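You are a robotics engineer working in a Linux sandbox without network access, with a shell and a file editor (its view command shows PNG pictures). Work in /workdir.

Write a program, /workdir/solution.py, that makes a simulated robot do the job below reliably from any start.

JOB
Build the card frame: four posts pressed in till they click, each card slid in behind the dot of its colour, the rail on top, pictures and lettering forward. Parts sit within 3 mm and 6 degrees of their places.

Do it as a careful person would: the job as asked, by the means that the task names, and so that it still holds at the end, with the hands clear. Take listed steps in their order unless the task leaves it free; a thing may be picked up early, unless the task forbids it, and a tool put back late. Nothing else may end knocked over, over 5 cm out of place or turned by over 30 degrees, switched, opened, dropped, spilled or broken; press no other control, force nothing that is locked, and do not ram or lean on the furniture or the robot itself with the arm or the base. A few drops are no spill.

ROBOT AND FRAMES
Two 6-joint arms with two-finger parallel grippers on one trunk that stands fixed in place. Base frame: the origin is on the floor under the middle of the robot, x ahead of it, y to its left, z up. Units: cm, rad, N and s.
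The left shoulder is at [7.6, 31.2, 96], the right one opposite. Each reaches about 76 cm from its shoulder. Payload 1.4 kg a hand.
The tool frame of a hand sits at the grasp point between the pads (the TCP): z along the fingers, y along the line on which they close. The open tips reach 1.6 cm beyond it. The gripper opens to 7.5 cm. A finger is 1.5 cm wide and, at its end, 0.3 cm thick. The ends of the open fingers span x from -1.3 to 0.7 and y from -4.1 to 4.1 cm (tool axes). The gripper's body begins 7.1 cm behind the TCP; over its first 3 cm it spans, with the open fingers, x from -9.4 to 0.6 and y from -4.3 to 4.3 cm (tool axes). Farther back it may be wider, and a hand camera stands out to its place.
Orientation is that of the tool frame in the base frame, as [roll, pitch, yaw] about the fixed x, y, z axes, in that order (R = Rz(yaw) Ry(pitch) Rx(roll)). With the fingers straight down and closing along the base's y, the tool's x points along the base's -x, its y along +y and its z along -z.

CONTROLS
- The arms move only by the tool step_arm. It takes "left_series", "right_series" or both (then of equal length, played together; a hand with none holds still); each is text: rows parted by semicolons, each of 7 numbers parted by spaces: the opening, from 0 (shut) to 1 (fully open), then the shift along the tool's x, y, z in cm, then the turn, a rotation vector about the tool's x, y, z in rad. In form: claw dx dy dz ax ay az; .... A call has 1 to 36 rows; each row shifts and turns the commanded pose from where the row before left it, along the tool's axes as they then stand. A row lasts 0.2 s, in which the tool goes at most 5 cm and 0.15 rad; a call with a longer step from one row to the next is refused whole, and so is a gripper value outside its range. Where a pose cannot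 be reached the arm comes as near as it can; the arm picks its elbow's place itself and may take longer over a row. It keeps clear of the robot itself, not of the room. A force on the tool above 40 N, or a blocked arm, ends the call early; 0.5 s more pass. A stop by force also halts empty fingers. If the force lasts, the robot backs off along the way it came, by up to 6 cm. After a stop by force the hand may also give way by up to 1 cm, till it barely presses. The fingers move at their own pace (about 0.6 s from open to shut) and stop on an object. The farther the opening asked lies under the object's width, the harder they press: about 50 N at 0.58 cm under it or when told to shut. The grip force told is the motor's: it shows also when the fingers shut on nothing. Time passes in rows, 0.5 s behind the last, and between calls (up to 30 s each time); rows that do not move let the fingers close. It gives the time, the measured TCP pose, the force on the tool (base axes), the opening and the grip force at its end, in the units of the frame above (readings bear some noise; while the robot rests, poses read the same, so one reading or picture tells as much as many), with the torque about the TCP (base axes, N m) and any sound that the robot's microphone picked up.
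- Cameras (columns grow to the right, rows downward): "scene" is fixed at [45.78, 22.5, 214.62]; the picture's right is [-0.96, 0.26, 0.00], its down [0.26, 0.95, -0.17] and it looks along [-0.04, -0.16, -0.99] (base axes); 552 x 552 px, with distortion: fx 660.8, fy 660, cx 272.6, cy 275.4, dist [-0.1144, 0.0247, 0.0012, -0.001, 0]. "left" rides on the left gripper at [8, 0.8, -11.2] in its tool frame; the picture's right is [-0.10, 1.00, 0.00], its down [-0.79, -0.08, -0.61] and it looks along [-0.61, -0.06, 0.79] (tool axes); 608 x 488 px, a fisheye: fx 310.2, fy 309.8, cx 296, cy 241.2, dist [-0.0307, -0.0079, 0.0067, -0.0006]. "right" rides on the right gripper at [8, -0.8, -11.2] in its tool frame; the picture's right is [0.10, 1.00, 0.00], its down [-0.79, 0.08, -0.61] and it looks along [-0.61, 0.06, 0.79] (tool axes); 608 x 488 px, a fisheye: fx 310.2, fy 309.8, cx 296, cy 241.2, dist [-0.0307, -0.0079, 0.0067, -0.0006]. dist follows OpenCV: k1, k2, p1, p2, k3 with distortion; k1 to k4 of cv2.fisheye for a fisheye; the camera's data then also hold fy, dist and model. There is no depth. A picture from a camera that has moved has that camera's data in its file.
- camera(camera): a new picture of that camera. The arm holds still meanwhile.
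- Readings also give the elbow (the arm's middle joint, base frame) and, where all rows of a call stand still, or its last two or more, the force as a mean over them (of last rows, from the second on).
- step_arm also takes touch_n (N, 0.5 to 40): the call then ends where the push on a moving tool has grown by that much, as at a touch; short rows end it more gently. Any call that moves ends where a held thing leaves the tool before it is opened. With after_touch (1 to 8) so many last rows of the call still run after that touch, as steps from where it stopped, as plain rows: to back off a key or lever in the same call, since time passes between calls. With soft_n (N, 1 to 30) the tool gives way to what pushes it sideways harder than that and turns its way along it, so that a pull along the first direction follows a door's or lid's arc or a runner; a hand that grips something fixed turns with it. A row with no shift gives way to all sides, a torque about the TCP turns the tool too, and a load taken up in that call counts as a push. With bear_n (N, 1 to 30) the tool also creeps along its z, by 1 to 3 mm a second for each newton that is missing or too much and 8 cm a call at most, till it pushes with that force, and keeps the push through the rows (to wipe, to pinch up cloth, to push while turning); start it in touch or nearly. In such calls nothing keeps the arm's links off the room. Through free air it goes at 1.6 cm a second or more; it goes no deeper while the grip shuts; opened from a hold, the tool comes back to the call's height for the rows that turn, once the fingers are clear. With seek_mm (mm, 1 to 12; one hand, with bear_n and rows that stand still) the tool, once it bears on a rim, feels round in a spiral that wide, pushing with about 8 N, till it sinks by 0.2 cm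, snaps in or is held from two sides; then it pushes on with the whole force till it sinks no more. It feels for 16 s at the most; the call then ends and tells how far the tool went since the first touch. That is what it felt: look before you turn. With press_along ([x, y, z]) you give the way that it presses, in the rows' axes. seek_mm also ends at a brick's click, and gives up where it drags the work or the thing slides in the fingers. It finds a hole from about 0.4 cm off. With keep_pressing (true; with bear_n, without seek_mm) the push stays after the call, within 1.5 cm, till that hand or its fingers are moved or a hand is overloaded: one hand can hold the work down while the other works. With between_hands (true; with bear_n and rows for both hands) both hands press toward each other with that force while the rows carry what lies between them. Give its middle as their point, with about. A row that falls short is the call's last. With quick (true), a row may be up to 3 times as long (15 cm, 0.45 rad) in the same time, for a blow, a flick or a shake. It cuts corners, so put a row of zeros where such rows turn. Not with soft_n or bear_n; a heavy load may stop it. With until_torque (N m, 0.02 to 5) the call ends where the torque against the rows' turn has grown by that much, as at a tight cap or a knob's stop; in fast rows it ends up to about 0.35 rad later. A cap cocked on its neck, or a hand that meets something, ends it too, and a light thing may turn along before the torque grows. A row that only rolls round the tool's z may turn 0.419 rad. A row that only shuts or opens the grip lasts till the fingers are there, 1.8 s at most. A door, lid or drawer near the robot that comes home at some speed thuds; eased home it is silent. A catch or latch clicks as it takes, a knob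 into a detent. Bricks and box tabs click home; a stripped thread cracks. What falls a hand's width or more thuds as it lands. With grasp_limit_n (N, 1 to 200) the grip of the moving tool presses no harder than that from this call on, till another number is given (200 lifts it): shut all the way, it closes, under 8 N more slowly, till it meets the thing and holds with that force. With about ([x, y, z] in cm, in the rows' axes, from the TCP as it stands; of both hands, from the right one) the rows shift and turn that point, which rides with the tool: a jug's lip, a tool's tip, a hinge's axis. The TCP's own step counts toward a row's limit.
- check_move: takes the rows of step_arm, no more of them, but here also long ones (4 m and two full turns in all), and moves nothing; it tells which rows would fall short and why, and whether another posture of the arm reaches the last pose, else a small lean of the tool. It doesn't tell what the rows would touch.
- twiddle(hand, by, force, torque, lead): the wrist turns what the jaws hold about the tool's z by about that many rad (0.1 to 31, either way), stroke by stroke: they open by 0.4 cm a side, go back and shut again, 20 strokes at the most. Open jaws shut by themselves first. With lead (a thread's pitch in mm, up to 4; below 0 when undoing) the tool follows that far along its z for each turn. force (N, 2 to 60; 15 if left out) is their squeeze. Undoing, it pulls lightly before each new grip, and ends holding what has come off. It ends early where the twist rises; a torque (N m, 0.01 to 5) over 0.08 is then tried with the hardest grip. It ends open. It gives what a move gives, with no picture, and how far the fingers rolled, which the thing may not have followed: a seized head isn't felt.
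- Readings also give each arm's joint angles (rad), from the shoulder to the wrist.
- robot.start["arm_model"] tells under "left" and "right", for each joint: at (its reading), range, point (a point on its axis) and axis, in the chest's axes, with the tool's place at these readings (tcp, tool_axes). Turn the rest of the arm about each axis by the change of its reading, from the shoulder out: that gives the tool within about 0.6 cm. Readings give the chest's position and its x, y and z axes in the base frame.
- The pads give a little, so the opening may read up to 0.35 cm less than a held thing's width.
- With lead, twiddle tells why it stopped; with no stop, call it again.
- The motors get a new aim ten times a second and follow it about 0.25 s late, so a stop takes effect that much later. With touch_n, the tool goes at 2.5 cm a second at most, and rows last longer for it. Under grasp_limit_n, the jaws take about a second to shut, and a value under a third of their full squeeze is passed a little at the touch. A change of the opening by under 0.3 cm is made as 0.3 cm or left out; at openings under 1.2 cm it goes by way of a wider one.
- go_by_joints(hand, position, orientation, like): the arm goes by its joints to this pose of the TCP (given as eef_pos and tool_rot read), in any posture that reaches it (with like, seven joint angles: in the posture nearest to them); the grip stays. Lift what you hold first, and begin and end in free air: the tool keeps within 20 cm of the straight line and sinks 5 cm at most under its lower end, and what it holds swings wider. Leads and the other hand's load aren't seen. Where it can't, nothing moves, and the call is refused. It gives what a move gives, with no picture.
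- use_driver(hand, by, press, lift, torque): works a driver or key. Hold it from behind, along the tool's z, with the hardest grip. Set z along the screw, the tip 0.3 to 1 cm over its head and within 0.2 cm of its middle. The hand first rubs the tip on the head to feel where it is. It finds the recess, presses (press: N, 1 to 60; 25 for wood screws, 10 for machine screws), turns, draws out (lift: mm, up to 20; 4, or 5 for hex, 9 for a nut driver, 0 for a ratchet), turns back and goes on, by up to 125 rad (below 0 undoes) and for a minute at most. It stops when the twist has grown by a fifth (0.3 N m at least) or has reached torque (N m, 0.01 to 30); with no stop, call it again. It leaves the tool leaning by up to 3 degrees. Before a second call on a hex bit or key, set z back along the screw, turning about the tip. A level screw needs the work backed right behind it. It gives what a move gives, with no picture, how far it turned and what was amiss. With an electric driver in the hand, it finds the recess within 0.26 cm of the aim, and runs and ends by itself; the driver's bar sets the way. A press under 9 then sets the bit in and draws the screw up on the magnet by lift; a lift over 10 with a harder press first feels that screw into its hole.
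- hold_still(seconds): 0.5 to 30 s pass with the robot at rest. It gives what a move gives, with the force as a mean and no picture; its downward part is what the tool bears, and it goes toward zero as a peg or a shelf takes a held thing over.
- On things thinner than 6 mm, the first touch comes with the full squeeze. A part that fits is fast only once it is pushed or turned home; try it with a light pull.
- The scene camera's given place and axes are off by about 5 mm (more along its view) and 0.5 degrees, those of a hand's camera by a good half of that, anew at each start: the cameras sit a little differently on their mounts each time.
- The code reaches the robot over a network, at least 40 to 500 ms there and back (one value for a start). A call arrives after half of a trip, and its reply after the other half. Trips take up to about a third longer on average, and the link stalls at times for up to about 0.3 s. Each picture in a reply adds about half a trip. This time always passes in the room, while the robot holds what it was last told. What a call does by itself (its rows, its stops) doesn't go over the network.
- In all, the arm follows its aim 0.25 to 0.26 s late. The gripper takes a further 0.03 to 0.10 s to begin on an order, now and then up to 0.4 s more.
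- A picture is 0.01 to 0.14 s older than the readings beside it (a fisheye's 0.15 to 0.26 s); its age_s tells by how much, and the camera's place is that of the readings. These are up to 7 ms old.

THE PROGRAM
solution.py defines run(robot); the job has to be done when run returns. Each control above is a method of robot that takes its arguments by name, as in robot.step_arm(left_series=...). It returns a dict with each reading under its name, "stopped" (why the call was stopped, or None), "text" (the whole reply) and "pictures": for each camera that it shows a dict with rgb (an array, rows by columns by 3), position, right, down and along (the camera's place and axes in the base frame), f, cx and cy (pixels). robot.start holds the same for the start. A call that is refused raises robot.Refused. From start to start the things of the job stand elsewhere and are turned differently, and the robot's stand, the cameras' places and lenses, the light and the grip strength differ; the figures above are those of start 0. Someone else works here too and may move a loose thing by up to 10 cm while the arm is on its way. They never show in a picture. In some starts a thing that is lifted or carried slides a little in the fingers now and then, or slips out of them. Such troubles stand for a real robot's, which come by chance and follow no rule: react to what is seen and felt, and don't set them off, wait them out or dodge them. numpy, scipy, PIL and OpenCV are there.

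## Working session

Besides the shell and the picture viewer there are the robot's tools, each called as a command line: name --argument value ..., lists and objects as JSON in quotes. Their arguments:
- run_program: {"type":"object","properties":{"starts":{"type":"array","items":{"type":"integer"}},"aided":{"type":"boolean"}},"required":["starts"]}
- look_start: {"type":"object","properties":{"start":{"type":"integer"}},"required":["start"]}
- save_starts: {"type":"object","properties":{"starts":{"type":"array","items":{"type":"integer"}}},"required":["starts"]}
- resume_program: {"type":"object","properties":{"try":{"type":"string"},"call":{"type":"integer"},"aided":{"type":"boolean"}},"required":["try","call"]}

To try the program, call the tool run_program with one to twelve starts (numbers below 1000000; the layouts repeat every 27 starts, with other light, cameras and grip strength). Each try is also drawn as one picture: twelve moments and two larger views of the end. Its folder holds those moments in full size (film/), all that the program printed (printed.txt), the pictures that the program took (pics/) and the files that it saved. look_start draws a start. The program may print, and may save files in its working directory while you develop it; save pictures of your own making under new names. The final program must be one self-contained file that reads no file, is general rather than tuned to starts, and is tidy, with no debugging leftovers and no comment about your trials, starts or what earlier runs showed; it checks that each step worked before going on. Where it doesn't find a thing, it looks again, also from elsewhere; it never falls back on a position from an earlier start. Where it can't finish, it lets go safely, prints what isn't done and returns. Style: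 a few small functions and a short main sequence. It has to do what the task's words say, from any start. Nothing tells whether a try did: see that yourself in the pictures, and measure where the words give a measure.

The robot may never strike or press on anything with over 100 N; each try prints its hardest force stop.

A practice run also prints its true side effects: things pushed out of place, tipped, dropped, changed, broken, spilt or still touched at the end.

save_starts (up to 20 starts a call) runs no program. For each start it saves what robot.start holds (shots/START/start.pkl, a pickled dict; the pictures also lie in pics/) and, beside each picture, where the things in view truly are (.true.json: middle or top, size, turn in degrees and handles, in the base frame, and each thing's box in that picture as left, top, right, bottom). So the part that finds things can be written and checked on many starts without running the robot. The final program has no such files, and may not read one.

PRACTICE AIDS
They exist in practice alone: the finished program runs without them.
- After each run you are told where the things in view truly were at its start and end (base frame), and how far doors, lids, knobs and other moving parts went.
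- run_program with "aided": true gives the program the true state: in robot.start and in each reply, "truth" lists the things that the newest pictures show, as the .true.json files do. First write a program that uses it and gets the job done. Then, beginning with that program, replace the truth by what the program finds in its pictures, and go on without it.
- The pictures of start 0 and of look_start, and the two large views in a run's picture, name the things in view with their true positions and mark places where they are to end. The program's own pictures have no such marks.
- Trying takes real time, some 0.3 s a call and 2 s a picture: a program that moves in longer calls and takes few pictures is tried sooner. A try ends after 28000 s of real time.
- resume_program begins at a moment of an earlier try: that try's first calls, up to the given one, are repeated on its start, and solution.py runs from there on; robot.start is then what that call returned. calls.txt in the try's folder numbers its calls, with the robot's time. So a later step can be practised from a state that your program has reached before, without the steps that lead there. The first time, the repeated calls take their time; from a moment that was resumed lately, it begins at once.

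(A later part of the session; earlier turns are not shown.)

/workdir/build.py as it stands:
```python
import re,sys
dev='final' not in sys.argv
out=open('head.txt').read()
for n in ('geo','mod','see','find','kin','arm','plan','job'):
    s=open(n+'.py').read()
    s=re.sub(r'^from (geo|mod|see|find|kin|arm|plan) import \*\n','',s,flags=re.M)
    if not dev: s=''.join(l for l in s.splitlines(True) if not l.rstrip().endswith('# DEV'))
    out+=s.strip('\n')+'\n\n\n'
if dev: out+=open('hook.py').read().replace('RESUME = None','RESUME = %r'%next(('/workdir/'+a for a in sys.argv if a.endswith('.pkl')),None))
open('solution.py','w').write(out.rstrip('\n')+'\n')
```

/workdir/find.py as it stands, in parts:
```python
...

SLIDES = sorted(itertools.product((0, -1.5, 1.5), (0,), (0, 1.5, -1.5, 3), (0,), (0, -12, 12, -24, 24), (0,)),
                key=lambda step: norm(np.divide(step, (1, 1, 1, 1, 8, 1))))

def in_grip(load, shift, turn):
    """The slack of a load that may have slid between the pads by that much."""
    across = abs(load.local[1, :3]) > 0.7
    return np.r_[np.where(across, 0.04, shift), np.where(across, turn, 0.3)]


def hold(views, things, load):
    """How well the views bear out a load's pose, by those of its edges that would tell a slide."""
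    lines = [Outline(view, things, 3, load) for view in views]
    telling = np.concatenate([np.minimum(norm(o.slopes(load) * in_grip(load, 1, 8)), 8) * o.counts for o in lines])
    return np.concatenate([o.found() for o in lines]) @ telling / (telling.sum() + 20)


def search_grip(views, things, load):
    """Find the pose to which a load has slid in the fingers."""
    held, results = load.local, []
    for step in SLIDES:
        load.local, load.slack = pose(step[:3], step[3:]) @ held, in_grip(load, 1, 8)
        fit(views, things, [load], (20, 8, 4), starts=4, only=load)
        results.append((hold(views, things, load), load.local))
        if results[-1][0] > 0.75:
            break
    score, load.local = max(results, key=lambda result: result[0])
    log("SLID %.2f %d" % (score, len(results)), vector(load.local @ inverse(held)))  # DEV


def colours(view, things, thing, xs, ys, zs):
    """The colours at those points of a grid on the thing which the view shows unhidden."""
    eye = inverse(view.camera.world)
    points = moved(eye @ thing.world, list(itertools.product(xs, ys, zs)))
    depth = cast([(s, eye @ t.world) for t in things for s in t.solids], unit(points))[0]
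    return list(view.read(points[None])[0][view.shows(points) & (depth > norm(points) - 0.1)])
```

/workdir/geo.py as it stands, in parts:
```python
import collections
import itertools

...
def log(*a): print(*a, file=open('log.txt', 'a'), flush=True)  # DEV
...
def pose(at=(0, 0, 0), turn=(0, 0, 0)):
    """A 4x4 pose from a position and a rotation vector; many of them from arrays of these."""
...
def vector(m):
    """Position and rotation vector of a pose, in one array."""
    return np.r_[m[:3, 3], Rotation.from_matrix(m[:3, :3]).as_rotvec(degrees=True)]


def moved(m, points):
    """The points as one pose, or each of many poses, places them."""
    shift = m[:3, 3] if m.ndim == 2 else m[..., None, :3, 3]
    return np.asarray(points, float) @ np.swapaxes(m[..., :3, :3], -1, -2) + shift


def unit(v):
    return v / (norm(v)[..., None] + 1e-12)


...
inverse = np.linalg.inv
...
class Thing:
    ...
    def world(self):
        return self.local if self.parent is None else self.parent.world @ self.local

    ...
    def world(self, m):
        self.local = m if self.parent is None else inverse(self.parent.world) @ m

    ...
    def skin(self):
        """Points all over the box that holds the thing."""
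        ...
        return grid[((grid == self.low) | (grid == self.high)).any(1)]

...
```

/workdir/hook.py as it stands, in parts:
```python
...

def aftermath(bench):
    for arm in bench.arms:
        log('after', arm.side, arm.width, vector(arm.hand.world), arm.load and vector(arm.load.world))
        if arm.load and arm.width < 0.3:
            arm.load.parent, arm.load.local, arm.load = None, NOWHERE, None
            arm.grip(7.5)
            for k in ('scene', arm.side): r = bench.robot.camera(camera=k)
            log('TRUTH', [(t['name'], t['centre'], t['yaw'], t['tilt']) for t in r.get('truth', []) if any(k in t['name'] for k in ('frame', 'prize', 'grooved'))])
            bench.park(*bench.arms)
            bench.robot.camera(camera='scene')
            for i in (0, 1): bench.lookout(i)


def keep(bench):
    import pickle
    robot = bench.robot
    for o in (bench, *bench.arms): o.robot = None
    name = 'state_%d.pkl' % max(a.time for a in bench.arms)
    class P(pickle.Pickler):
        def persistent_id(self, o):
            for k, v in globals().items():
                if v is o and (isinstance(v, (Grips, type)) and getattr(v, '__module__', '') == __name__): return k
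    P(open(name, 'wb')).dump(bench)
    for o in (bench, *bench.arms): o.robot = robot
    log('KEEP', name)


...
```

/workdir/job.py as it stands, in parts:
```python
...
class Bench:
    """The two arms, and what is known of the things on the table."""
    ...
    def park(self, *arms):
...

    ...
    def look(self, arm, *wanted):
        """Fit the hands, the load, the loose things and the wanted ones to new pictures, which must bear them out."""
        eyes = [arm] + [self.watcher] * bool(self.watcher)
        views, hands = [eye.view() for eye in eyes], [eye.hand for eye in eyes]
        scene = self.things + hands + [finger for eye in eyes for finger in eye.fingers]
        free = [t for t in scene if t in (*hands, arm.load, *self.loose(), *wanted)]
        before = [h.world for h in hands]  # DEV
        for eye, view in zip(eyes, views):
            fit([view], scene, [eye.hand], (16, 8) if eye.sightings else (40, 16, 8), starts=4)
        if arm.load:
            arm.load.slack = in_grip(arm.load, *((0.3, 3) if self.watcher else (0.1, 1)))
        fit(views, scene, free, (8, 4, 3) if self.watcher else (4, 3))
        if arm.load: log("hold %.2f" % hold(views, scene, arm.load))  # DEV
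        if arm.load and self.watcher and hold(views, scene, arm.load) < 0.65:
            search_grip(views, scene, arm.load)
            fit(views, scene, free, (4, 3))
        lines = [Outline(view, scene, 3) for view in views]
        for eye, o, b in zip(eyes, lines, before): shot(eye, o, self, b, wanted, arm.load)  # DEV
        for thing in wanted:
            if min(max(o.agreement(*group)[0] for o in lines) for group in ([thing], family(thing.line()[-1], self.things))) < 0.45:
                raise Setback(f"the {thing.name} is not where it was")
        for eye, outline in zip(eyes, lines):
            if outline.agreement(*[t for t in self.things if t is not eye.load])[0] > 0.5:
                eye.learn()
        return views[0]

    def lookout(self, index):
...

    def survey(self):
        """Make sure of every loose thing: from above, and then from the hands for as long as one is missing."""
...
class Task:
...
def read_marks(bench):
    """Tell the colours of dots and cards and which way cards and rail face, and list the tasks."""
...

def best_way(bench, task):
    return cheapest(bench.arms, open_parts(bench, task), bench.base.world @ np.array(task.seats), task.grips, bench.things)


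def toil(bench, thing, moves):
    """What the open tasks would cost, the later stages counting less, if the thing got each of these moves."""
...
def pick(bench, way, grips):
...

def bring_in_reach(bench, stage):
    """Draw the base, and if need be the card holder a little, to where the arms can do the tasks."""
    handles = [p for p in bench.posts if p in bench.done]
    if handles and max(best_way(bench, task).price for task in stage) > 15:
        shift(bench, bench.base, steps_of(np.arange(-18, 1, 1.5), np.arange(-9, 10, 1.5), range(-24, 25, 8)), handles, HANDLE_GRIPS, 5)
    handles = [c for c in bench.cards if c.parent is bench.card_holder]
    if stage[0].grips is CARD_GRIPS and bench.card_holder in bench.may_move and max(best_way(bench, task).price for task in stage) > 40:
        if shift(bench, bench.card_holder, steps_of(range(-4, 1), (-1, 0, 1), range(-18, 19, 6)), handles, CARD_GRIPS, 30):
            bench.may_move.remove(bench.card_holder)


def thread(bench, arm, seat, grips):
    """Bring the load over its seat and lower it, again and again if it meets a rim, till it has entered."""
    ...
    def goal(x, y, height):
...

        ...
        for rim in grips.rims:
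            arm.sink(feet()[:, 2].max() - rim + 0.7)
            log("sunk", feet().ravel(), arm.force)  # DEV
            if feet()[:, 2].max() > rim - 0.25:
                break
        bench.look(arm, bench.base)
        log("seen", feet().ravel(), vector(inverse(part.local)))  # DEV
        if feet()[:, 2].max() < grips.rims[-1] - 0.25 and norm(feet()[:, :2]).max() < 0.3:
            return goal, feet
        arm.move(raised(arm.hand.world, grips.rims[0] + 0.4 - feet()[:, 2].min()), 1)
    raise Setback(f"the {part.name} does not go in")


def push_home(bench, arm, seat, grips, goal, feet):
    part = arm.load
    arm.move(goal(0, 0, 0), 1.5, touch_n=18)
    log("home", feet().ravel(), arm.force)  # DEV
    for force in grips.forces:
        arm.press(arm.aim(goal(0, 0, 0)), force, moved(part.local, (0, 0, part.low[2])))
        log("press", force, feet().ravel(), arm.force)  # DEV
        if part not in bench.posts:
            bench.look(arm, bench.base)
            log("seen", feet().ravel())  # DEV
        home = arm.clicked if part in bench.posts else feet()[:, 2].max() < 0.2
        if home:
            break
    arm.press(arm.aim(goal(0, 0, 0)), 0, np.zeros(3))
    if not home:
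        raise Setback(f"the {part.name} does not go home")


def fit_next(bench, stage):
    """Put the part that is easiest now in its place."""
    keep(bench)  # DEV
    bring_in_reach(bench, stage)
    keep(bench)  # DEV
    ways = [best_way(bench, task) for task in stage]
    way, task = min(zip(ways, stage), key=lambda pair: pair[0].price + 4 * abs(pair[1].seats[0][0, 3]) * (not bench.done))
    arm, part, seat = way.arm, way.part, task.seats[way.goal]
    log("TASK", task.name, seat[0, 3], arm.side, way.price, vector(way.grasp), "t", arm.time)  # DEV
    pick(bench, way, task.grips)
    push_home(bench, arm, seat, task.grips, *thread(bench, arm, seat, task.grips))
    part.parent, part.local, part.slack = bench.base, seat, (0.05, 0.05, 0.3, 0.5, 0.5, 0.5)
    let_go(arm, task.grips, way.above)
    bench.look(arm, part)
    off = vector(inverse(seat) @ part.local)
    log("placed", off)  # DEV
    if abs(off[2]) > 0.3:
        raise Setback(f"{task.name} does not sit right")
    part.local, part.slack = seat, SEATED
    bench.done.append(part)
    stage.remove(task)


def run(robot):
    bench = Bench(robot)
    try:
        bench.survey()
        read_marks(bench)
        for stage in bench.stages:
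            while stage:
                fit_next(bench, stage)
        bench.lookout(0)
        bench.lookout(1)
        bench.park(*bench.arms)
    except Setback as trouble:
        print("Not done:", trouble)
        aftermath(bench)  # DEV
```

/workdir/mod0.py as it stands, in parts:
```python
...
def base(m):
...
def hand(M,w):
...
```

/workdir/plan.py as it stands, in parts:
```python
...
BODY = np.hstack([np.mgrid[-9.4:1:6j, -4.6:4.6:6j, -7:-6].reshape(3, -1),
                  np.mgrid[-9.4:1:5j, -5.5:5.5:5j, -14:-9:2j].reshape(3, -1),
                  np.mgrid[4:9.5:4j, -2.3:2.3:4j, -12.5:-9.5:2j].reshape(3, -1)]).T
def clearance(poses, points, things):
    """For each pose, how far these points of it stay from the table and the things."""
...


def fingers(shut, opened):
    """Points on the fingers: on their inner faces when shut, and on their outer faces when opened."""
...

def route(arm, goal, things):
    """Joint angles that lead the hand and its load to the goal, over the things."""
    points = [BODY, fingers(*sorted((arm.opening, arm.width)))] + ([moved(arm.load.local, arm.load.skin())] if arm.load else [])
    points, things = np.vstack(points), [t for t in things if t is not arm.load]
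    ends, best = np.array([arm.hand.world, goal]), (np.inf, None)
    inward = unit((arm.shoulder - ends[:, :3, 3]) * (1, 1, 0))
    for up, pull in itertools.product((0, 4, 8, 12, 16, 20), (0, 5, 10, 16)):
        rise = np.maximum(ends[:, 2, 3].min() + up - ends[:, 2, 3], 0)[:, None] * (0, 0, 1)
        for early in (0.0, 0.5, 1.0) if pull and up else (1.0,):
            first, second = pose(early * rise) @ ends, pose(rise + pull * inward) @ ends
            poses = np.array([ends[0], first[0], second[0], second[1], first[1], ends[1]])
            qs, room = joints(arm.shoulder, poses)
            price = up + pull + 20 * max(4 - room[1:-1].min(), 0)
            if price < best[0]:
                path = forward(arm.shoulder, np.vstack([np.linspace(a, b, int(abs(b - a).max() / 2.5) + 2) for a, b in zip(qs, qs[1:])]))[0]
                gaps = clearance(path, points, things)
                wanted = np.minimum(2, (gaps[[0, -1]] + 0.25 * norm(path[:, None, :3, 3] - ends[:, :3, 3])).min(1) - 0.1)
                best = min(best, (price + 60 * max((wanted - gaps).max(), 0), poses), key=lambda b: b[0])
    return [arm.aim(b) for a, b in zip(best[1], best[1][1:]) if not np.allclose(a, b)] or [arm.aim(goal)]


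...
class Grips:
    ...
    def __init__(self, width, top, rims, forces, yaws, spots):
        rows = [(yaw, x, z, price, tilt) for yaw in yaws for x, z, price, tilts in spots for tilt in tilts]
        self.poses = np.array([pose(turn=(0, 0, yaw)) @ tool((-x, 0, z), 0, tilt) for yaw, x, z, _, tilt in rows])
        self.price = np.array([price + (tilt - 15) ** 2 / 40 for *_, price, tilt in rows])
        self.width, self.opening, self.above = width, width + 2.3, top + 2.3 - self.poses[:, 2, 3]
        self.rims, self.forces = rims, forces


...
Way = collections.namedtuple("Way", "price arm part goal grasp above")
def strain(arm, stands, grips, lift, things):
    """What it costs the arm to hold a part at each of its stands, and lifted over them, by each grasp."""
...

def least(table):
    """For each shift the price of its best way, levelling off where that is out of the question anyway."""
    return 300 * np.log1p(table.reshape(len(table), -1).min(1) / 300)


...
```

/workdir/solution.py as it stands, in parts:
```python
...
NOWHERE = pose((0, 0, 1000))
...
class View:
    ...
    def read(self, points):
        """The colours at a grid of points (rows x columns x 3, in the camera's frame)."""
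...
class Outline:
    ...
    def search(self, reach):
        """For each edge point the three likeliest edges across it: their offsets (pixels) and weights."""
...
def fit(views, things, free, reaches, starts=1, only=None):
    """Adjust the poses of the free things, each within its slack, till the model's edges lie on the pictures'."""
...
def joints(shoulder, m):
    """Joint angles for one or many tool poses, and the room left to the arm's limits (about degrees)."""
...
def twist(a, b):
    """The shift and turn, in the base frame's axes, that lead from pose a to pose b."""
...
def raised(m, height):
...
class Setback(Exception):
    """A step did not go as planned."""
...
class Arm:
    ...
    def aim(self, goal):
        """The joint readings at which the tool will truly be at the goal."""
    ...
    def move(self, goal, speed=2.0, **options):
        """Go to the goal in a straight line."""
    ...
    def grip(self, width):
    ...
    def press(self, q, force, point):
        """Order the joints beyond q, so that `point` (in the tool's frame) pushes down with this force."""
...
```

View /workdir/v/o.jpg

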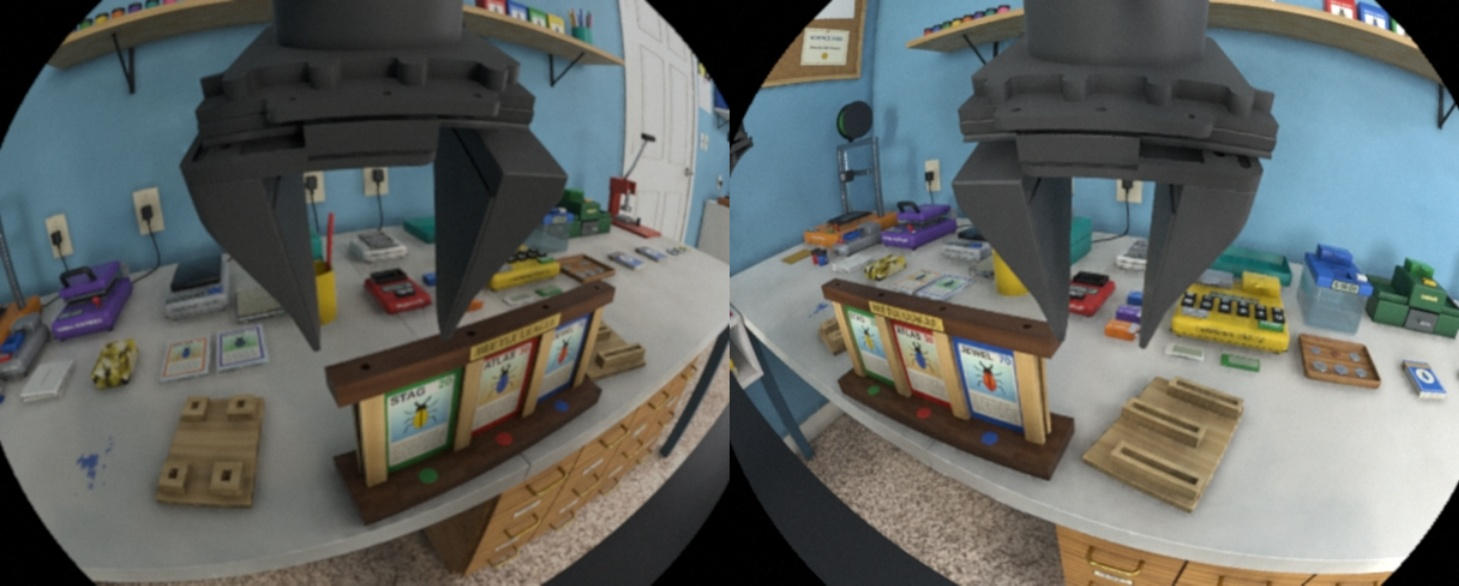

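```bash
cd /workdir && python3 - <<'E'
s=open('find.py').read()
a=s.index('SLIDES ='); b=s.index('def in_grip')
s=s[:a]+s[b:]
a=s.index('def search_grip'); b=s.index('def colours')
s=s[:a]+'''def search_grip(views, things, load):
    """Try whether the load has slid in the fingers: straight down, and if that does not fit, turned as well."""
    held, down = load.local, unit(-load.parent.world[2, :3] * (1, 0, 1))
    results = [(hold(views, things, load) + 0.03, held)]
    for turn in (0, -12, 12, -26, 26):
        for drop in (0, 0.9, 1.8, 2.7, 3.6):
            load.local, load.slack = pose(drop * down, (0, turn, 0)) @ held, in_grip(load, 0.7, 6)
            fit(views, things, [load], (14, 6, 3), starts=3, only=load)
            results.append((hold(views, things, load), load.local))
        score, load.local = max(results, key=lambda result: result[0])
        if score > 0.6:
            break
    load.slack = in_grip(load, 0.3, 3)
    log("hold %.2f %.2f %d" % (results[0][0] - 0.03, score, len(results)), *(["SLID", vector(load.local @ inverse(held))] if load.local is not held else []))  # DEV
    return load.local is not held


'''+s[b:]
open('find.py','w').write(s)

s=open('job.py').read()
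s=s.replace('''        if arm.load: log("hold %.2f" % hold(views, scene, arm.load))  # DEV
        if arm.load and self.watcher and hold(views, scene, arm.load) < 0.65:
            search_grip(views, scene, arm.load)
            fit(views, scene, free, (4, 3))
''','''        if arm.load and hold(views, scene, arm.load) < (0.8 if self.watcher else 0.5) and search_grip(views, scene, arm.load):
            fit(views, scene, free, (4, 3))
''')
a=s.index('def push_home'); b=s.index('def fit_next')
s=s[:a]+'''def push_home(arm, goal, forces, clicks):
    """Lower the load to its goal and press it down, harder and harder till it clicks."""
    arm.move(goal @ inverse(arm.load.local), 1.5, touch_n=18)
    q = arm.aim(goal @ inverse(arm.load.local))
    for force in forces:
        arm.press(q, force, moved(arm.load.local, (0, 0, arm.load.low[2])))
        log("press", force, twist(goal, arm.load.world), arm.force)  # DEV
        if arm.clicked:
            break
    arm.press(q, 0, np.zeros(3))
    if clicks and not arm.clicked:
        raise Setback(f"the {arm.load.name} does not click")


'''+s[b:]
s=s.replace("            return goal, feet\n","            return\n")
s=s.replace('''    pick(bench, way, task.grips)
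    push_home(bench, arm, seat, task.grips, *thread(bench, arm, seat, task.grips))
''','''    if arm.load is not part:
        pick(bench, way, task.grips)
    thread(bench, arm, seat, task.grips)
    push_home(arm, bench.base.world @ seat, task.grips.forces, part in bench.posts)
''')
s=s.replace('''def best_way(bench, task):
''','''def best_way(bench, task):
    for arm in bench.arms:
        if arm.load in task.parts:
            return onward(arm, bench.base.world @ np.array(task.seats), task.grips, bench.things)
''')
s=s.replace('''    bring_in_reach(bench, stage)
    keep(bench)  # DEV
''','''    if not any(arm.load for arm in bench.arms):
        bring_in_reach(bench, stage)
    keep(bench)  # DEV
''')
a=s.index('def run(')
s=s[:a]+'''def withdraw(bench):
    """After a setback: note what the hands still hold, and lift them clear."""
    for arm in bench.arms:
        if arm.load and arm.width < 0.3:
            arm.load.parent, arm.load.local, arm.load = None, NOWHERE, None
            aftermath(bench, arm)  # DEV
        if not arm.load and arm.opening < 2:
            arm.grip(arm.width + 2.3)
        ups = raised(arm.hand.world, np.arange(0, 16, 1.0))
        free = clearance(ups, outline_of(arm), [t for t in bench.things if t is not arm.load]) > 1.5
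        arm.move(ups[(free | (joints(arm.shoulder, raised(ups, 1))[1] < 2)).argmax()], 1.5)


def run(robot):
    bench = Bench(robot)
    for _ in range(8):
        try:
            withdraw(bench)
            bench.survey()
            if not bench.stages:
                read_marks(bench)
            for stage in bench.stages:
                while stage:
                    fit_next(bench, stage)
            bench.lookout(0)
            bench.lookout(1)
            bench.park(*bench.arms)
            return
        except Setback as trouble:
            print("Setback:", trouble)
            log("SETBACK", trouble)  # DEV
        except StopIteration: return  # DEV
    print("Not done")
'''
open('job.py','w').write(s)

s=open('plan.py').read()
s=s.replace('''def route(arm, goal, things):
    """Joint angles that lead the hand and its load to the goal, over the things."""
    points = [BODY, fingers(*sorted((arm.opening, arm.width)))] + ([moved(arm.load.local, arm.load.skin())] if arm.load else [])
    points, things = np.vstack(points), [t for t in things if t is not arm.load]
''','''def outline_of(arm):
    """Points on the hand and its load, in the tool's frame."""
    load = [moved(arm.load.local, arm.load.skin())] if arm.load else []
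    return np.vstack([BODY, fingers(*sorted((arm.opening, arm.width)))] + load)


def route(arm, goal, things):
    """Joint angles that lead the hand and its load to the goal, over the things."""
    points, things = outline_of(arm), [t for t in things if t is not arm.load]
''')
s=s.replace('''def least(table):''','''def onward(arm, goals, grips, things):
    """The way to the best of the goals for a part that is in the hand already."""
    held = copy.copy(grips)
    held.poses = inverse(arm.load.local)[None]
    above = grips.top + 2.3 - held.poses[:, 2, 3]
    table = [strain(arm, goal[None], held, grips.rims[0] + 1, [t for t in things if t is not arm.load]) for goal in goals]
    return Way(np.min(table), arm, arm.load, np.argmin(table), held.poses[0], above[0])


def least(table):''')
s=s.replace("self.rims, self.forces = rims, forces","self.top, self.rims, self.forces = top, rims, forces")
open('plan.py','w').write(s)
s=open('head.txt').read()
s=s.replace("import itertools","import copy\nimport itertools")
open('head.txt','w').write(s)
s=open('hook.py').read()
a=s.index('def aftermath'); b=s.index('def keep')
s=s[:a]+'''def aftermath(bench, arm):
    log('DROP', arm.side, vector(arm.hand.world), arm.time)
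    keep(bench)
    arm.grip(7.5)
    for k in (arm.side,): r = bench.robot.camera(camera=k)
    arm.move(raised(arm.hand.world, 4))
    bench.park(*bench.arms)
    r = bench.robot.camera(camera='scene')
    log('TRUTH', [(t['name'], t['centre'], t['yaw'], t['tilt']) for t in r.get('truth', []) if any(k in t['name'] for k in ('frame', 'prize', 'grooved'))])
    for i in (0, 1): bench.lookout(i)
    bench.park(*bench.arms)
    raise StopIteration


'''+s[b:]
open('hook.py','w').write(s)
E
grep -n "^import\|^from" geo.py; sed -i '1i import copy  # DEV' plan.py; python3 build.py; python3 -c "import solution"; head -20 solution.py
cat > sm.py <<'E'
import sys,re,glob
for d in sorted(glob.glob('runs/%s_start*'%sys.argv[1]),key=lambda d:int(d.split('start')[1])):
    out=[]; t=0
    for l in open(d+'/log.txt'):
        w=l.split()
        if not w: continue
        if w[0]=='look':
            t=max(t,int(w[3][1:]))
        if w[0]=='TASK': out.append('\n  %s%s %s p%.0f:'%(w[2][0].upper() if w[2]!='rail' else 'RAIL', re.search(r' (-?\d+\.\d) (left|right)',l).group(1), re.search(r'(left|right)',l).group(1)[0], float(re.search(r'(left|right) (\S+)',l).group(2))))
        elif w[0]=='hold': out.append('h'+w[1][1:]+('>'+w[2][1:]+'SLID'+re.sub(r'\s+',' ',l[l.index('['):].strip()) if 'SLID' in l else ''))
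        elif w[0]=='seen': out.append('peck')
        elif w[0]=='press' and int(w[1])>=30: out.append('press'+w[1])
        elif w[0]=='placed':
            v=[float(x) for x in l[l.index('[')+1:l.index(']')].split()]; out.append('z%.2f t%d'%(v[2],t))
        elif w[0] in('DRAG','ASIDE'): out.append('\n  '+w[0]+(' '+w[1] if w[0]=='DRAG' else ''))
        elif w[0] in('SETBACK','DROP','TRUTH','STRAY','FOUND'): out.append('\n  '+re.sub(r'\s+',' ',l.strip())[:700])
    s=' '.join(out)
    if len(sys.argv)>2: s=s.replace('\n  ','| ')
    print(d,s)
E
```

```text
1:import collections
2:import itertools
4:import cv2
5:import numpy as np
6:from scipy.spatial import ConvexHull
7:from scipy.spatial.transform import Rotation
"""Build the card frame."""
import collections
import itertools

import cv2
import numpy as np
from scipy.spatial import ConvexHull
from scipy.spatial.transform import Rotation

def log(*a): print(*a, file=open('log.txt', 'a'), flush=True)  # DEV
np.set_printoptions(precision=2, suppress=True, linewidth=200)  # DEV
# ---------------------------------------------------------------- poses (cm, degrees)


def pose(at=(0, 0, 0), turn=(0, 0, 0)):
    """A 4x4 pose from a position and a rotation vector; many of them from arrays of these."""
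    at, turn = np.broadcast_arrays(at, np.radians(turn))
    m = np.zeros(at.shape[:-1] + (4, 4))
    m[..., :3, :3] = Rotation.from_rotvec(turn.reshape(-1, 3).copy()).as_matrix().reshape(at.shape + (3,))
    m[..., :3, 3], m[..., 3, 3] = at, 1
```

run_program --starts '[0,3,4,5,6,7,8,10]' --aided true

```text
start 0: the program ran to its end; ended at 277 s after 145 calls; force stops 0; side effects: none; picture: runs/019_start0/film.png
truly, at the start (base frame, cm): frame base middle [52.6, -1.5, 76.1], turned 96.0 degrees; prize card middle [52.3, -27.3, 81.1], turned -87.0 degrees; prize card middle [46.2, -25.2, 81.1], turned -87.0 degrees; prize card middle [40.3, -27.9, 81.1], turned -87.0 degrees; frame rail middle [38.9, -1.0, 75.8], turned -87.0 degrees; grooved post middle [43.0, 25.7, 82.4], turned -97.0 degrees; grooved post middle [53.0, 24.6, 82.4], turned -97.0 degrees; grooved post middle [42.4, 20.2, 82.4], turned -97.0 degrees; grooved post middle [52.3, 19.0, 82.4], turned -97.0 degrees; card holder middle [46.3, -26.4, 76.3], turned -87.0 degrees; block battery middle [63.5, -18.5, 75.8], turned -90.0 degrees; plastic drawer tag middle [62.0, -28.0, 75.3], turned -90.0 degrees; battery tester test button middle [67.7, -9.0, 77.8], slid to -0.0 (shut 0.0, open 0.3); post holder middle [47.7, 22.4, 76.1], turned -97.0 degrees; block battery middle [68.5, -18.5, 75.8], turned -90.0 degrees; tag printer clear button middle [67.4, -28.2, 78.8], slid to -0.0 (shut 0.0, open 0.3)
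truly, at the end (base frame, cm): frame base middle [39.7, -1.7, 76.1], turned 91.0 degrees; prize card middle [52.3, -27.3, 81.1], turned -87.0 degrees; prize card middle [46.2, -25.2, 81.1], turned -87.0 degrees; prize card middle [40.3, -27.9, 81.1], turned -87.0 degrees; frame rail middle [49.6, 45.1, 75.8], turned -66.0 degrees; grooved post middle [43.0, 25.7, 82.4], turned -97.0 degrees; grooved post middle [53.0, 24.6, 82.4], turned -97.0 degrees; grooved post middle [39.6, 2.5, 82.5], turned -89.0 degrees; grooved post middle [52.3, 19.0, 82.4], turned -97.0 degrees; post holder middle [47.7, 22.4, 76.1], turned -97.0 degrees; cased trading card middle [66.0, 26.0, 75.3], turned -91.0 degrees; cased trading card middle [66.0, 17.5, 75.3], turned -90.0 degrees; sponge middle [66.5, 38.0, 76.5]; colored pencil middle [69.0, 6.4, 83.3], turned 0.0 degrees; pencil cup middle [71.5, 5.0, 79.0], turned 0.0 degrees; colored pencil middle [74.0, 6.5, 83.3], turned 0.0 degrees
truly, parts that move: battery tester test button slides from 0 (shut) to 3 (open) mm: -0 at the start, -0 to -0 on the way, -0 at the end; tag printer clear button slides from 0 (shut) to 3 (open) mm: -0 at the start, -0 to -0 on the way, -0 at the end; mixer cup turns from 0 (shut) to 360 (open) degrees: 0 at the start, 0 to 0 on the way, 0 at the end; heat press power switch turns from 0 (shut) to 50 (open) degrees: -0 at the start, -0 to -0 on the way, -0 at the end
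Setback: the post is not where it was
Setback: the post is not where it was
Setback: the post is not where it was
Setback: the post is not where it was
Setback: the post is not where it was
Setback: the post is not where it was
Setback: the post is not where it was
Setback: the post is not where it was
Not done

start 3: the program ran to its end; ended at 569 s after 277 calls; force stops 0; side effects: none; picture: runs/019_start3/film.png
truly, at the start (base frame, cm): frame base middle [50.0, 7.1, 76.1], turned -95.0 degrees; prize card middle [56.9, -17.6, 81.1], turned -93.0 degrees; prize card middle [51.0, -14.8, 81.1], turned -93.0 degrees; prize card middle [44.9, -16.8, 81.1], turned -93.0 degrees; frame rail middle [38.7, 8.4, 75.8], turned -85.0 degrees; grooved post middle [39.9, 36.9, 82.4], turned -83.0 degrees; grooved post middle [49.8, 38.1, 82.4], turned -83.0 degrees; grooved post middle [40.6, 31.3, 82.4], turned -83.0 degrees; grooved post middle [50.5, 32.5, 82.4], turned -83.0 degrees; post holder middle [45.2, 34.7, 76.1], turned -83.0 degrees; card holder middle [51.0, -16.0, 76.3], turned -93.0 degrees; quarter coin middle [64.3, -42.0, 75.5], turned -174.0 degrees; quarter coin middle [64.3, -38.4, 75.5], turned 4.0 degrees; nickel coin middle [64.3, -45.6, 75.5], turned -3.0 degrees; plastic drawer tag middle [62.0, -26.0, 75.3], turned -90.0 degrees; coin dish middle [66.5, -42.0, 75.7], turned -90.0 degrees
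truly, at the end (base frame, cm): frame base middle [39.5, 6.8, 76.1], turned -91.0 degrees; prize card middle [57.3, -17.6, 81.1], turned -93.0 degrees; prize card middle [39.5, 6.8, 82.3], turned -91.0 degrees; prize card middle [39.4, -1.5, 82.3], turned -91.0 degrees; frame rail middle [45.1, 57.6, 75.8], turned 64.0 degrees; grooved post middle [39.6, 11.0, 82.5], turned -91.0 degrees; grooved post middle [39.4, 2.6, 82.5], turned -91.0 degrees; grooved post middle [39.8, 19.4, 82.5], turned -91.0 degrees; grooved post middle [39.3, -5.8, 82.5], turned -91.0 degrees; card holder middle [51.0, -16.0, 76.3], turned -93.0 degrees; plastic drawer tag middle [62.0, -18.0, 75.3], turned -90.0 degrees; tag printer clear button middle [67.4, -18.2, 78.8], slid to -0.0 (shut 0.0, open 0.3); plastic drawer tag middle [62.0, -26.0, 75.3], turned -90.0 degrees; block battery middle [63.5, -8.5, 75.8], turned -90.0 degrees; tag printer m button middle [70.2, -16.7, 78.8], slid to -0.0 (shut 0.0, open 0.3); tag printer o button middle [70.2, -19.6, 78.8], slid to -0.0 (shut 0.0, open 0.3)
truly, parts that move: battery tester test button slides from 0 (shut) to 3 (open) mm: -0 at the start, -0 to -0 on the way, -0 at the end; tag printer clear button slides from 0 (shut) to 3 (open) mm: -0 at the start, -0 to -0 on the way, -0 at the end; tag printer m button slides from 0 (shut) to 3 (open) mm: -0 at the start, -0 to -0 on the way, -0 at the end; paint mixer run button slides from 0 (shut) to 3 (open) mm: -0 at the start, -0 to -0 on the way, -0 at the end; mixer cup turns from 0 (shut) to 360 (open) degrees: 0 at the start, 0 to 0 on the way, 0 at the end; tag printer o button slides from 0 (shut) to 3 (open) mm: -0 at the start, -0 to -0 on the way, -0 at the end
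Setback: the left arm was stopped (out of reach)
Setback: the card is not where it was
Setback: the card is not where it was
Setback: the card is not where it was
Setback: the card is not where it was
Setback: the card is not where it was
Setback: the card is not where it was
Setback: the card is not where it was
Not done

start 4: the program ran to its end; ended at 467 s after 302 calls; force stops 0; side effects: none; picture: runs/019_start4/film.png
truly, at the start (base frame, cm): frame base middle [46.3, -3.1, 76.1], turned -91.0 degrees; prize card middle [49.1, -33.3, 81.1], turned -103.0 degrees; prize card middle [43.8, -29.6, 81.1], turned -103.0 degrees; prize card middle [37.5, -30.5, 81.1], turned -103.0 degrees; frame rail middle [33.4, -2.2, 75.8], turned -97.0 degrees; grooved post middle [35.2, 26.1, 82.4], turned -99.0 degrees; grooved post middle [45.1, 24.6, 82.4], turned -99.0 degrees; grooved post middle [34.3, 20.5, 82.4], turned -99.0 degrees; grooved post middle [44.2, 19.0, 82.4], turned -99.0 degrees; post holder middle [39.7, 22.5, 76.1], turned -99.0 degrees; card holder middle [43.6, -30.7, 76.3], turned -103.0 degrees; colored pencil middle [64.0, 6.4, 83.3], turned 0.0 degrees; cased trading card middle [61.0, 17.5, 75.3], turned -90.0 degrees; cased trading card middle [61.0, 26.0, 75.3], turned -91.0 degrees; colored pencil middle [66.5, 2.1, 83.3], turned 0.0 degrees; plastic drawer tag middle [57.0, -36.0, 75.3], turned -90.0 degrees
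truly, at the end (base frame, cm): frame base middle [41.9, -4.9, 76.1], turned -90.0 degrees; prize card middle [41.9, 3.4, 82.3], turned -90.0 degrees; prize card middle [41.9, -5.0, 82.3], turned -90.0 degrees; prize card middle [41.9, -13.2, 82.3], turned -90.0 degrees; frame rail middle [41.9, -5.0, 88.5], turned -90.0 degrees; grooved post middle [41.9, -0.7, 82.5], turned -90.0 degrees; grooved post middle [41.9, -9.1, 82.5], turned -90.0 degrees; grooved post middle [41.9, 7.7, 82.5], turned -90.0 degrees; grooved post middle [41.8, -17.5, 82.5], turned -90.0 degrees; card holder middle [43.6, -30.7, 76.3], turned -103.0 degrees; post holder middle [39.7, 22.5, 76.1], turned -99.0 degrees; plastic drawer tag middle [57.0, -36.0, 75.3], turned -90.0 degrees; quarter coin middle [59.3, -48.4, 75.5], turned 4.0 degrees; quarter coin middle [59.3, -52.0, 75.5], turned -174.0 degrees; nickel coin middle [59.3, -55.6, 75.5], turned -3.0 degrees; tag printer print button middle [62.4, -39.8, 78.8], slid to -0.0 (shut 0.0, open 0.3)
truly, parts that move: tag printer print button slides from 0 (shut) to 3 (open) mm: -0 at the start, -0 to -0 on the way, -0 at the end; tag printer clear button slides from 0 (shut) to 3 (open) mm: -0 at the start, -0 to -0 on the way, -0 at the end; battery tester test button slides from 0 (shut) to 3 (open) mm: -0 at the start, -0 to -0 on the way, -0 at the end; tag printer m button slides from 0 (shut) to 3 (open) mm: -0 at the start, -0 to -0 on the way, -0 at the end; tag printer o button slides from 0 (shut) to 3 (open) mm: -0 at the start, -0 to -0 on the way, -0 at the end; tag printer r button slides from 0 (shut) to 3 (open) mm: -0 at the start, -0 to -0 on the way, -0 at the end; tag printer s button slides from 0 (shut) to 3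 (open) mm: -0 at the start, -0 to -0 on the way, -0 at the end

start 5: the program ran to its end; ended at 132 s after 81 calls; force stops 0; side effects: none; picture: runs/019_start5/film.png
truly, at the start (base frame, cm): frame base middle [52.2, -3.5, 76.1], turned -98.0 degrees; prize card middle [50.7, -28.6, 81.1], turned -83.0 degrees; prize card middle [44.4, -26.9, 81.1], turned -83.0 degrees; prize card middle [38.8, -30.0, 81.1], turned -83.0 degrees; frame rail middle [36.8, -3.8, 75.8], turned -92.0 degrees; grooved post middle [42.2, 25.0, 82.4], turned -78.0 degrees; grooved post middle [52.0, 27.1, 82.4], turned -78.0 degrees; grooved post middle [43.3, 19.5, 82.4], turned -78.0 degrees; grooved post middle [53.1, 21.6, 82.4], turned -78.0 degrees; card holder middle [44.6, -28.1, 76.3], turned -83.0 degrees; block battery middle [63.5, -18.5, 75.8], turned -90.0 degrees; plastic drawer tag middle [62.0, -28.0, 75.3], turned -90.0 degrees; battery tester test button middle [67.7, -9.0, 77.8], slid to -0.0 (shut 0.0, open 0.3); post holder middle [47.7, 23.3, 76.1], turned -78.0 degrees; block battery middle [68.5, -18.5, 75.8], turned -90.0 degrees; tag printer clear button middle [67.4, -28.2, 78.8], slid to -0.0 (shut 0.0, open 0.3)
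truly, at the end (base frame, cm): frame base middle [52.2, -3.5, 76.1], turned -98.0 degrees; prize card middle [50.7, -28.6, 81.1], turned -83.0 degrees; prize card middle [44.4, -26.9, 81.1], turned -83.0 degrees; prize card middle [38.8, -30.0, 81.1], turned -83.0 degrees; frame rail middle [35.4, -4.4, 76.2], turned -94.0 degrees; grooved post middle [52.7, 0.6, 82.5], turned -98.0 degrees; grooved post middle [52.0, 27.1, 82.4], turned -78.0 degrees; grooved post middle [43.3, 19.5, 82.4], turned -78.0 degrees; grooved post middle [53.1, 21.6, 82.4], turned -78.0 degrees; card holder middle [44.6, -28.1, 76.3], turned -83.0 degrees; post holder middle [47.7, 23.3, 76.1], turned -78.0 degrees; battery tester test button middle [67.7, -9.0, 77.8], slid to -0.0 (shut 0.0, open 0.3); block battery middle [63.5, -18.5, 75.8], turned -90.0 degrees; colored pencil middle [69.0, 6.4, 83.3], turned 0.0 degrees; colored pencil middle [71.5, 2.1, 83.3], turned 0.0 degrees; pencil cup middle [71.5, 5.0, 79.0], turned 0.0 degrees
truly, parts that move: battery tester test button slides from 0 (shut) to 3 (open) mm: -0 at the start, -0 to -0 on the way, -0 at the end; tag printer clear button slides from 0 (shut) to 3 (open) mm: -0 at the start, -0 to -0 on the way, -0 at the end
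Setback: the left arm was stopped (out of reach)
Setback: the left arm was stopped (out of reach)
Setback: the left arm was stopped (out of reach)
Setback: the left arm was stopped (out of reach)
Setback: the left arm was stopped (out of reach)
Setback: the left arm was stopped (out of reach)
Setback: the left arm was stopped (out of reach)
Setback: the left arm was stopped (stopped in row 5 (left hand): the held thing left the tool; the commanded pose is now the measured one)
Not done

start 6: the program ran to its end; ended at 100 s after 61 calls; force stops 0; side effects: none; picture: runs/019_start6/film.png
truly, at the start (base frame, cm): frame base middle [52.5, -2.4, 76.1], turned -93.0 degrees; prize card middle [53.8, -32.7, 81.1], turned -97.0 degrees; prize card middle [48.2, -29.6, 81.1], turned -97.0 degrees; prize card middle [41.9, -31.3, 81.1], turned -97.0 degrees; frame rail middle [37.7, -6.5, 75.8], turned -89.0 degrees; grooved post middle [42.0, 24.9, 82.4], turned -100.0 degrees; grooved post middle [51.8, 23.1, 82.4], turned -100.0 degrees; grooved post middle [41.0, 19.4, 82.4], turned -100.0 degrees; grooved post middle [50.8, 17.6, 82.4], turned -100.0 degrees; card holder middle [48.0, -30.8, 76.3], turned -97.0 degrees; block battery middle [63.5, -18.5, 75.8], turned -90.0 degrees; plastic drawer tag middle [62.0, -28.0, 75.3], turned -90.0 degrees; post holder middle [46.4, 21.2, 76.1], turned -100.0 degrees; battery tester test button middle [67.7, -9.0, 77.8], slid to -0.0 (shut 0.0, open 0.3); tag printer clear button middle [67.4, -28.2, 78.8], slid to -0.0 (shut 0.0, open 0.3); block battery middle [68.5, -18.5, 75.8], turned -90.0 degrees
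truly, at the end (base frame, cm): frame base middle [52.5, -2.4, 76.1], turned -93.0 degrees; prize card middle [53.8, -32.7, 81.1], turned -97.0 degrees; prize card middle [48.2, -29.6, 81.1], turned -97.0 degrees; prize card middle [41.9, -31.3, 81.1], turned -97.0 degrees; frame rail middle [37.4, -6.1, 75.8], turned -90.0 degrees; grooved post middle [42.0, 24.9, 82.4], turned -100.0 degrees; grooved post middle [51.8, 23.1, 82.4], turned -100.0 degrees; grooved post middle [52.8, 1.8, 82.5], turned -93.0 degrees; grooved post middle [50.8, 17.6, 82.4], turned -100.0 degrees; card holder middle [48.0, -30.8, 76.3], turned -97.0 degrees; post holder middle [46.4, 21.2, 76.1], turned -100.0 degrees
truly, parts that move: battery tester test button slides from 0 (shut) to 3 (open) mm: -0 at the start, -0 to -0 on the way, -0 at the end; tag printer clear button slides from 0 (shut) to 3 (open) mm: -0 at the start, -0 to -0 on the way, -0 at the end
Setback: the left arm was stopped (stopped in row 1 (left hand): the held thing left the tool; the commanded pose is now the measured one)

start 7: the program crashed; ended at 0 s after 1 calls; force stops 0; side effects: none; picture: runs/019_start7/film.png
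truly, at the start (base frame, cm): frame base middle [41.9, -14.2, 76.1], turned -81.0 degrees; prize card middle [42.9, -38.9, 81.1], turned -80.0 degrees; prize card middle [36.6, -37.6, 81.1], turned -80.0 degrees; prize card middle [31.1, -41.0, 81.1], turned -80.0 degrees; frame rail middle [30.3, -11.1, 75.8], turned -97.0 degrees; grooved post middle [36.4, 13.5, 82.4], turned -89.0 degrees; grooved post middle [46.4, 13.6, 82.4], turned -89.0 degrees; grooved post middle [36.5, 7.9, 82.4], turned -89.0 degrees; grooved post middle [46.5, 8.0, 82.4], turned -89.0 degrees; card holder middle [36.8, -38.7, 76.3], turned -80.0 degrees; block battery middle [53.5, -28.5, 75.8], turned -90.0 degrees; battery tester test button middle [57.7, -19.0, 77.8], slid to -0.0 (shut 0.0, open 0.3); colored pencil middle [59.0, -3.6, 83.3], turned 0.0 degrees; colored pencil middle [61.5, -7.9, 83.3], turned 0.0 degrees; plastic drawer tag middle [52.0, -38.0, 75.3], turned -90.0 degrees; block battery middle [58.5, -28.5, 75.8], turned -90.0 degrees
truly, at the end (base frame, cm): frame base middle [41.9, -14.2, 76.1], turned -81.0 degrees; prize card middle [42.9, -38.9, 81.1], turned -80.0 degrees; prize card middle [36.6, -37.6, 81.1], turned -80.0 degrees; prize card middle [31.1, -41.0, 81.1], turned -80.0 degrees; frame rail middle [30.3, -11.1, 75.8], turned -97.0 degrees; grooved post middle [36.4, 13.5, 82.4], turned -89.0 degrees; grooved post middle [46.4, 13.6, 82.4], turned -89.0 degrees; grooved post middle [36.5, 7.9, 82.4], turned -89.0 degrees; grooved post middle [46.5, 8.0, 82.4], turned -89.0 degrees; card holder middle [36.8, -38.7, 76.3], turned -80.0 degrees; block battery middle [53.5, -28.5, 75.8], turned -90.0 degrees; battery tester test button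 middle [57.7, -19.0, 77.8], slid to -0.0 (shut 0.0, open 0.3); colored pencil middle [59.0, -3.6, 83.3], turned 0.0 degrees; colored pencil middle [61.5, -7.9, 83.3], turned 0.0 degrees; plastic drawer tag middle [52.0, -38.0, 75.3], turned -90.0 degrees; block battery middle [58.5, -28.5, 75.8], turned -90.0 degrees
truly, parts that move: battery tester test button slides from 0 (shut) to 3 (open) mm: -0 at the start, -0 to -0 on the way, -0 at the end
Traceback (most recent call last):
  File "solution.py", line 1197, in run
    withdraw(bench)
    ~~~~~~~~^^^^^^^
  File "solution.py", line 1190, in withdraw
    arm.move(ups[(free | (joints(arm.shoulder, raised(ups, 1))[1] < 2)).argmax()], 1.5)
    ~~~~~~~~^^^^^^^^^^^^^^^^^^^^^^^^^^^^^^^^^^^^^^^^^^^^^^^^^^^^^^^^^^^^^^^^^^^^^^^^^^^
  File "solution.py", line 606, in move
    self.follow([self.aim(twisted(start, way * s)) for s in np.linspace(0, 1, count + 1)[1:]], speed, **options)
    ~~~~~~~~~~~^^^^^^^^^^^^^^^^^^^^^^^^^^^^^^^^^^^^^^^^^^^^^^^^^^^^^^^^^^^^^^^^^^^^^^^^^^^^^^^^^^^^^^^^^^^^^^^^^
  File "solution.py", line 600, in follow
    self.drive(orders, speed, **options)
    ~~~~~~~~~~^^^^^^^^^^^^^^^^^^^^^^^^^^
  File "solution.py", line 587, in drive
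    reply = self.robot.step_arm(**{self.side + "_series": ";".join(rows[i:i + 36])}, **options)
Refused: 1.00133 is not a number from 0 to 1

start 8: the program ran to its end; ended at 618 s after 335 calls; force stops 0; side effects: none; picture: runs/019_start8/film.png
truly, at the start (base frame, cm): frame base middle [45.5, 1.0, 76.1], turned -92.0 degrees; prize card middle [50.4, -25.5, 81.1], turned -101.0 degrees; prize card middle [45.0, -22.0, 81.1], turned -101.0 degrees; prize card middle [38.6, -23.1, 81.1], turned -101.0 degrees; frame rail middle [34.4, 4.1, 75.8], turned -96.0 degrees; grooved post middle [36.8, 29.7, 82.4], turned -69.0 degrees; grooved post middle [46.2, 33.2, 82.4], turned -69.0 degrees; grooved post middle [38.8, 24.4, 82.4], turned -69.0 degrees; grooved post middle [48.2, 28.0, 82.4], turned -69.0 degrees; post holder middle [42.5, 28.8, 76.1], turned -69.0 degrees; card holder middle [44.7, -23.1, 76.3], turned -101.0 degrees; colored pencil middle [64.0, 11.4, 83.3], turned 0.0 degrees; cased trading card middle [61.0, 22.5, 75.3], turned -90.0 degrees; cased trading card middle [61.0, 31.0, 75.3], turned -91.0 degrees; colored pencil middle [66.5, 7.1, 83.3], turned 0.0 degrees; colored pencil middle [69.0, 11.5, 83.3], turned 0.0 degrees
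truly, at the end (base frame, cm): frame base middle [34.4, 2.5, 76.1], turned -90.0 degrees; prize card middle [34.4, 10.9, 82.3], turned -90.0 degrees; prize card middle [34.4, 2.5, 82.3], turned -90.0 degrees; prize card middle [34.3, -6.0, 82.3], turned -90.0 degrees; frame rail middle [34.4, 2.6, 88.5], turned 90.0 degrees; grooved post middle [34.4, -10.1, 82.5], turned -90.0 degrees; grooved post middle [34.4, 15.1, 82.5], turned -90.0 degrees; grooved post middle [34.4, -1.7, 82.5], turned -90.0 degrees; grooved post middle [34.4, 6.7, 82.5], turned -90.0 degrees; post holder middle [42.5, 28.8, 76.1], turned -69.0 degrees; card holder middle [44.7, -23.1, 76.3], turned -101.0 degrees; quarter coin middle [59.3, -47.0, 75.5], turned -174.0 degrees; quarter coin middle [59.3, -43.4, 75.5], turned 4.0 degrees; nickel coin middle [59.3, -50.6, 75.5], turned -3.0 degrees; plastic drawer tag middle [57.0, -31.0, 75.3], turned -90.0 degrees
truly, parts that move: battery tester test button slides from 0 (shut) to 3 (open) mm: -0 at the start, -0 to -0 on the way, -0 at the end; tag printer clear button slides from 0 (shut) to 3 (open) mm: -0 at the start, -0 to -0 on the way, -0 at the end; paint mixer run button slides from 0 (shut) to 3 (open) mm: -0 at the start, -0 to -0 on the way, -0 at the end; mixer cup turns from 0 (shut) to 360 (open) degrees: 0 at the start, 0 to 0 on the way, 0 at the end; tag printer print button slides from 0 (shut) to 3 (open) mm: -0 at the start, -0 to -0 on the way, -0 at the end; tag printer o button slides from 0 (shut) to 3 (open) mm: -0 at the start, -0 to -0 on the way, -0 at the end; tag printer m button slides from 0 (shut) to 3 (open) mm: -0 at the start, -0 to -0 on the way, -0 at the end; tag printer r button slides from 0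 (shut) to 3 (open) mm: -0 at the start, -0 to -0 on the way, -0 at the end
Setback: the rail is not where it was
Setback: the post is not where it was

start 10: the program ran to its end; ended at 725 s after 417 calls; force stops 0; side effects: none; picture: runs/019_start10/film.png
truly, at the start (base frame, cm): frame base middle [47.6, 8.6, 76.1], turned -92.0 degrees; prize card middle [46.8, -20.4, 81.1], turned -82.0 degrees; prize card middle [40.5, -18.8, 81.1], turned -82.0 degrees; prize card middle [34.9, -22.0, 81.1], turned -82.0 degrees; frame rail middle [39.5, 9.9, 75.8], turned -94.0 degrees; grooved post middle [36.5, 36.8, 82.4], turned -77.0 degrees; grooved post middle [46.2, 39.1, 82.4], turned -77.0 degrees; grooved post middle [37.8, 31.3, 82.4], turned -77.0 degrees; grooved post middle [47.5, 33.6, 82.4], turned -77.0 degrees; post holder middle [42.0, 35.2, 76.1], turned -77.0 degrees; card holder middle [40.7, -20.0, 76.3], turned -82.0 degrees; quarter coin middle [59.3, -38.4, 75.5], turned 4.0 degrees; quarter coin middle [59.3, -42.0, 75.5], turned -174.0 degrees; nickel coin middle [59.3, -45.6, 75.5], turned -3.0 degrees; plastic drawer tag middle [57.0, -26.0, 75.3], turned -90.0 degrees; colored pencil middle [64.0, 16.4, 83.3], turned 0.0 degrees
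truly, at the end (base frame, cm): frame base middle [35.2, 2.9, 76.1], turned -89.0 degrees; prize card middle [35.1, 11.2, 82.3], turned -89.0 degrees; prize card middle [35.3, 2.8, 82.3], turned -89.0 degrees; prize card middle [35.4, -5.5, 82.3], turned -89.0 degrees; frame rail middle [35.2, 2.8, 88.5], turned -89.0 degrees; grooved post middle [35.2, 7.1, 82.5], turned -89.0 degrees; grooved post middle [35.3, -1.3, 82.5], turned -89.0 degrees; grooved post middle [35.1, 15.5, 82.5], turned -89.0 degrees; grooved post middle [35.4, -9.7, 82.5], turned -89.0 degrees; post holder middle [42.0, 35.2, 76.1], turned -77.0 degrees; card holder middle [40.7, -20.0, 76.3], turned -82.0 degrees; nickel coin middle [59.3, -45.6, 75.5], turned -3.0 degrees; quarter coin middle [59.3, -42.0, 75.5], turned -174.0 degrees; quarter coin middle [59.3, -38.4, 75.5], turned 4.0 degrees
truly, parts that move: tag printer clear button slides from 0 (shut) to 3 (open) mm: -0 at the start, -0 to -0 on the way, -0 at the end; tag printer print button slides from 0 (shut) to 3 (open) mm: -0 at the start, -0 to -0 on the way, -0 at the end; battery tester test button slides from 0 (shut) to 3 (open) mm: -0 at the start, -0 to -0 on the way, -0 at the end; paint mixer run button slides from 0 (shut) to 3 (open) mm: -0 at the start, -0 to -0 on the way, -0 at the end; mixer cup turns from 0 (shut) to 360 (open) degrees: 0 at the start, 0 to 0 on the way, 0 at the end; tag printer r button slides from 0 (shut) to 3 (open) mm: -0 at the start, -0 to -0 on the way, -0 at the end; tag printer m button slides from 0 (shut) to 3 (open) mm: -0 at the start, -0 to -0 on the way, -0 at the end; tag printer o button slides from 0 (shut) to 3 (open) mm: -0 at the start, -0 to -0 on the way, -0 at the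 end
```

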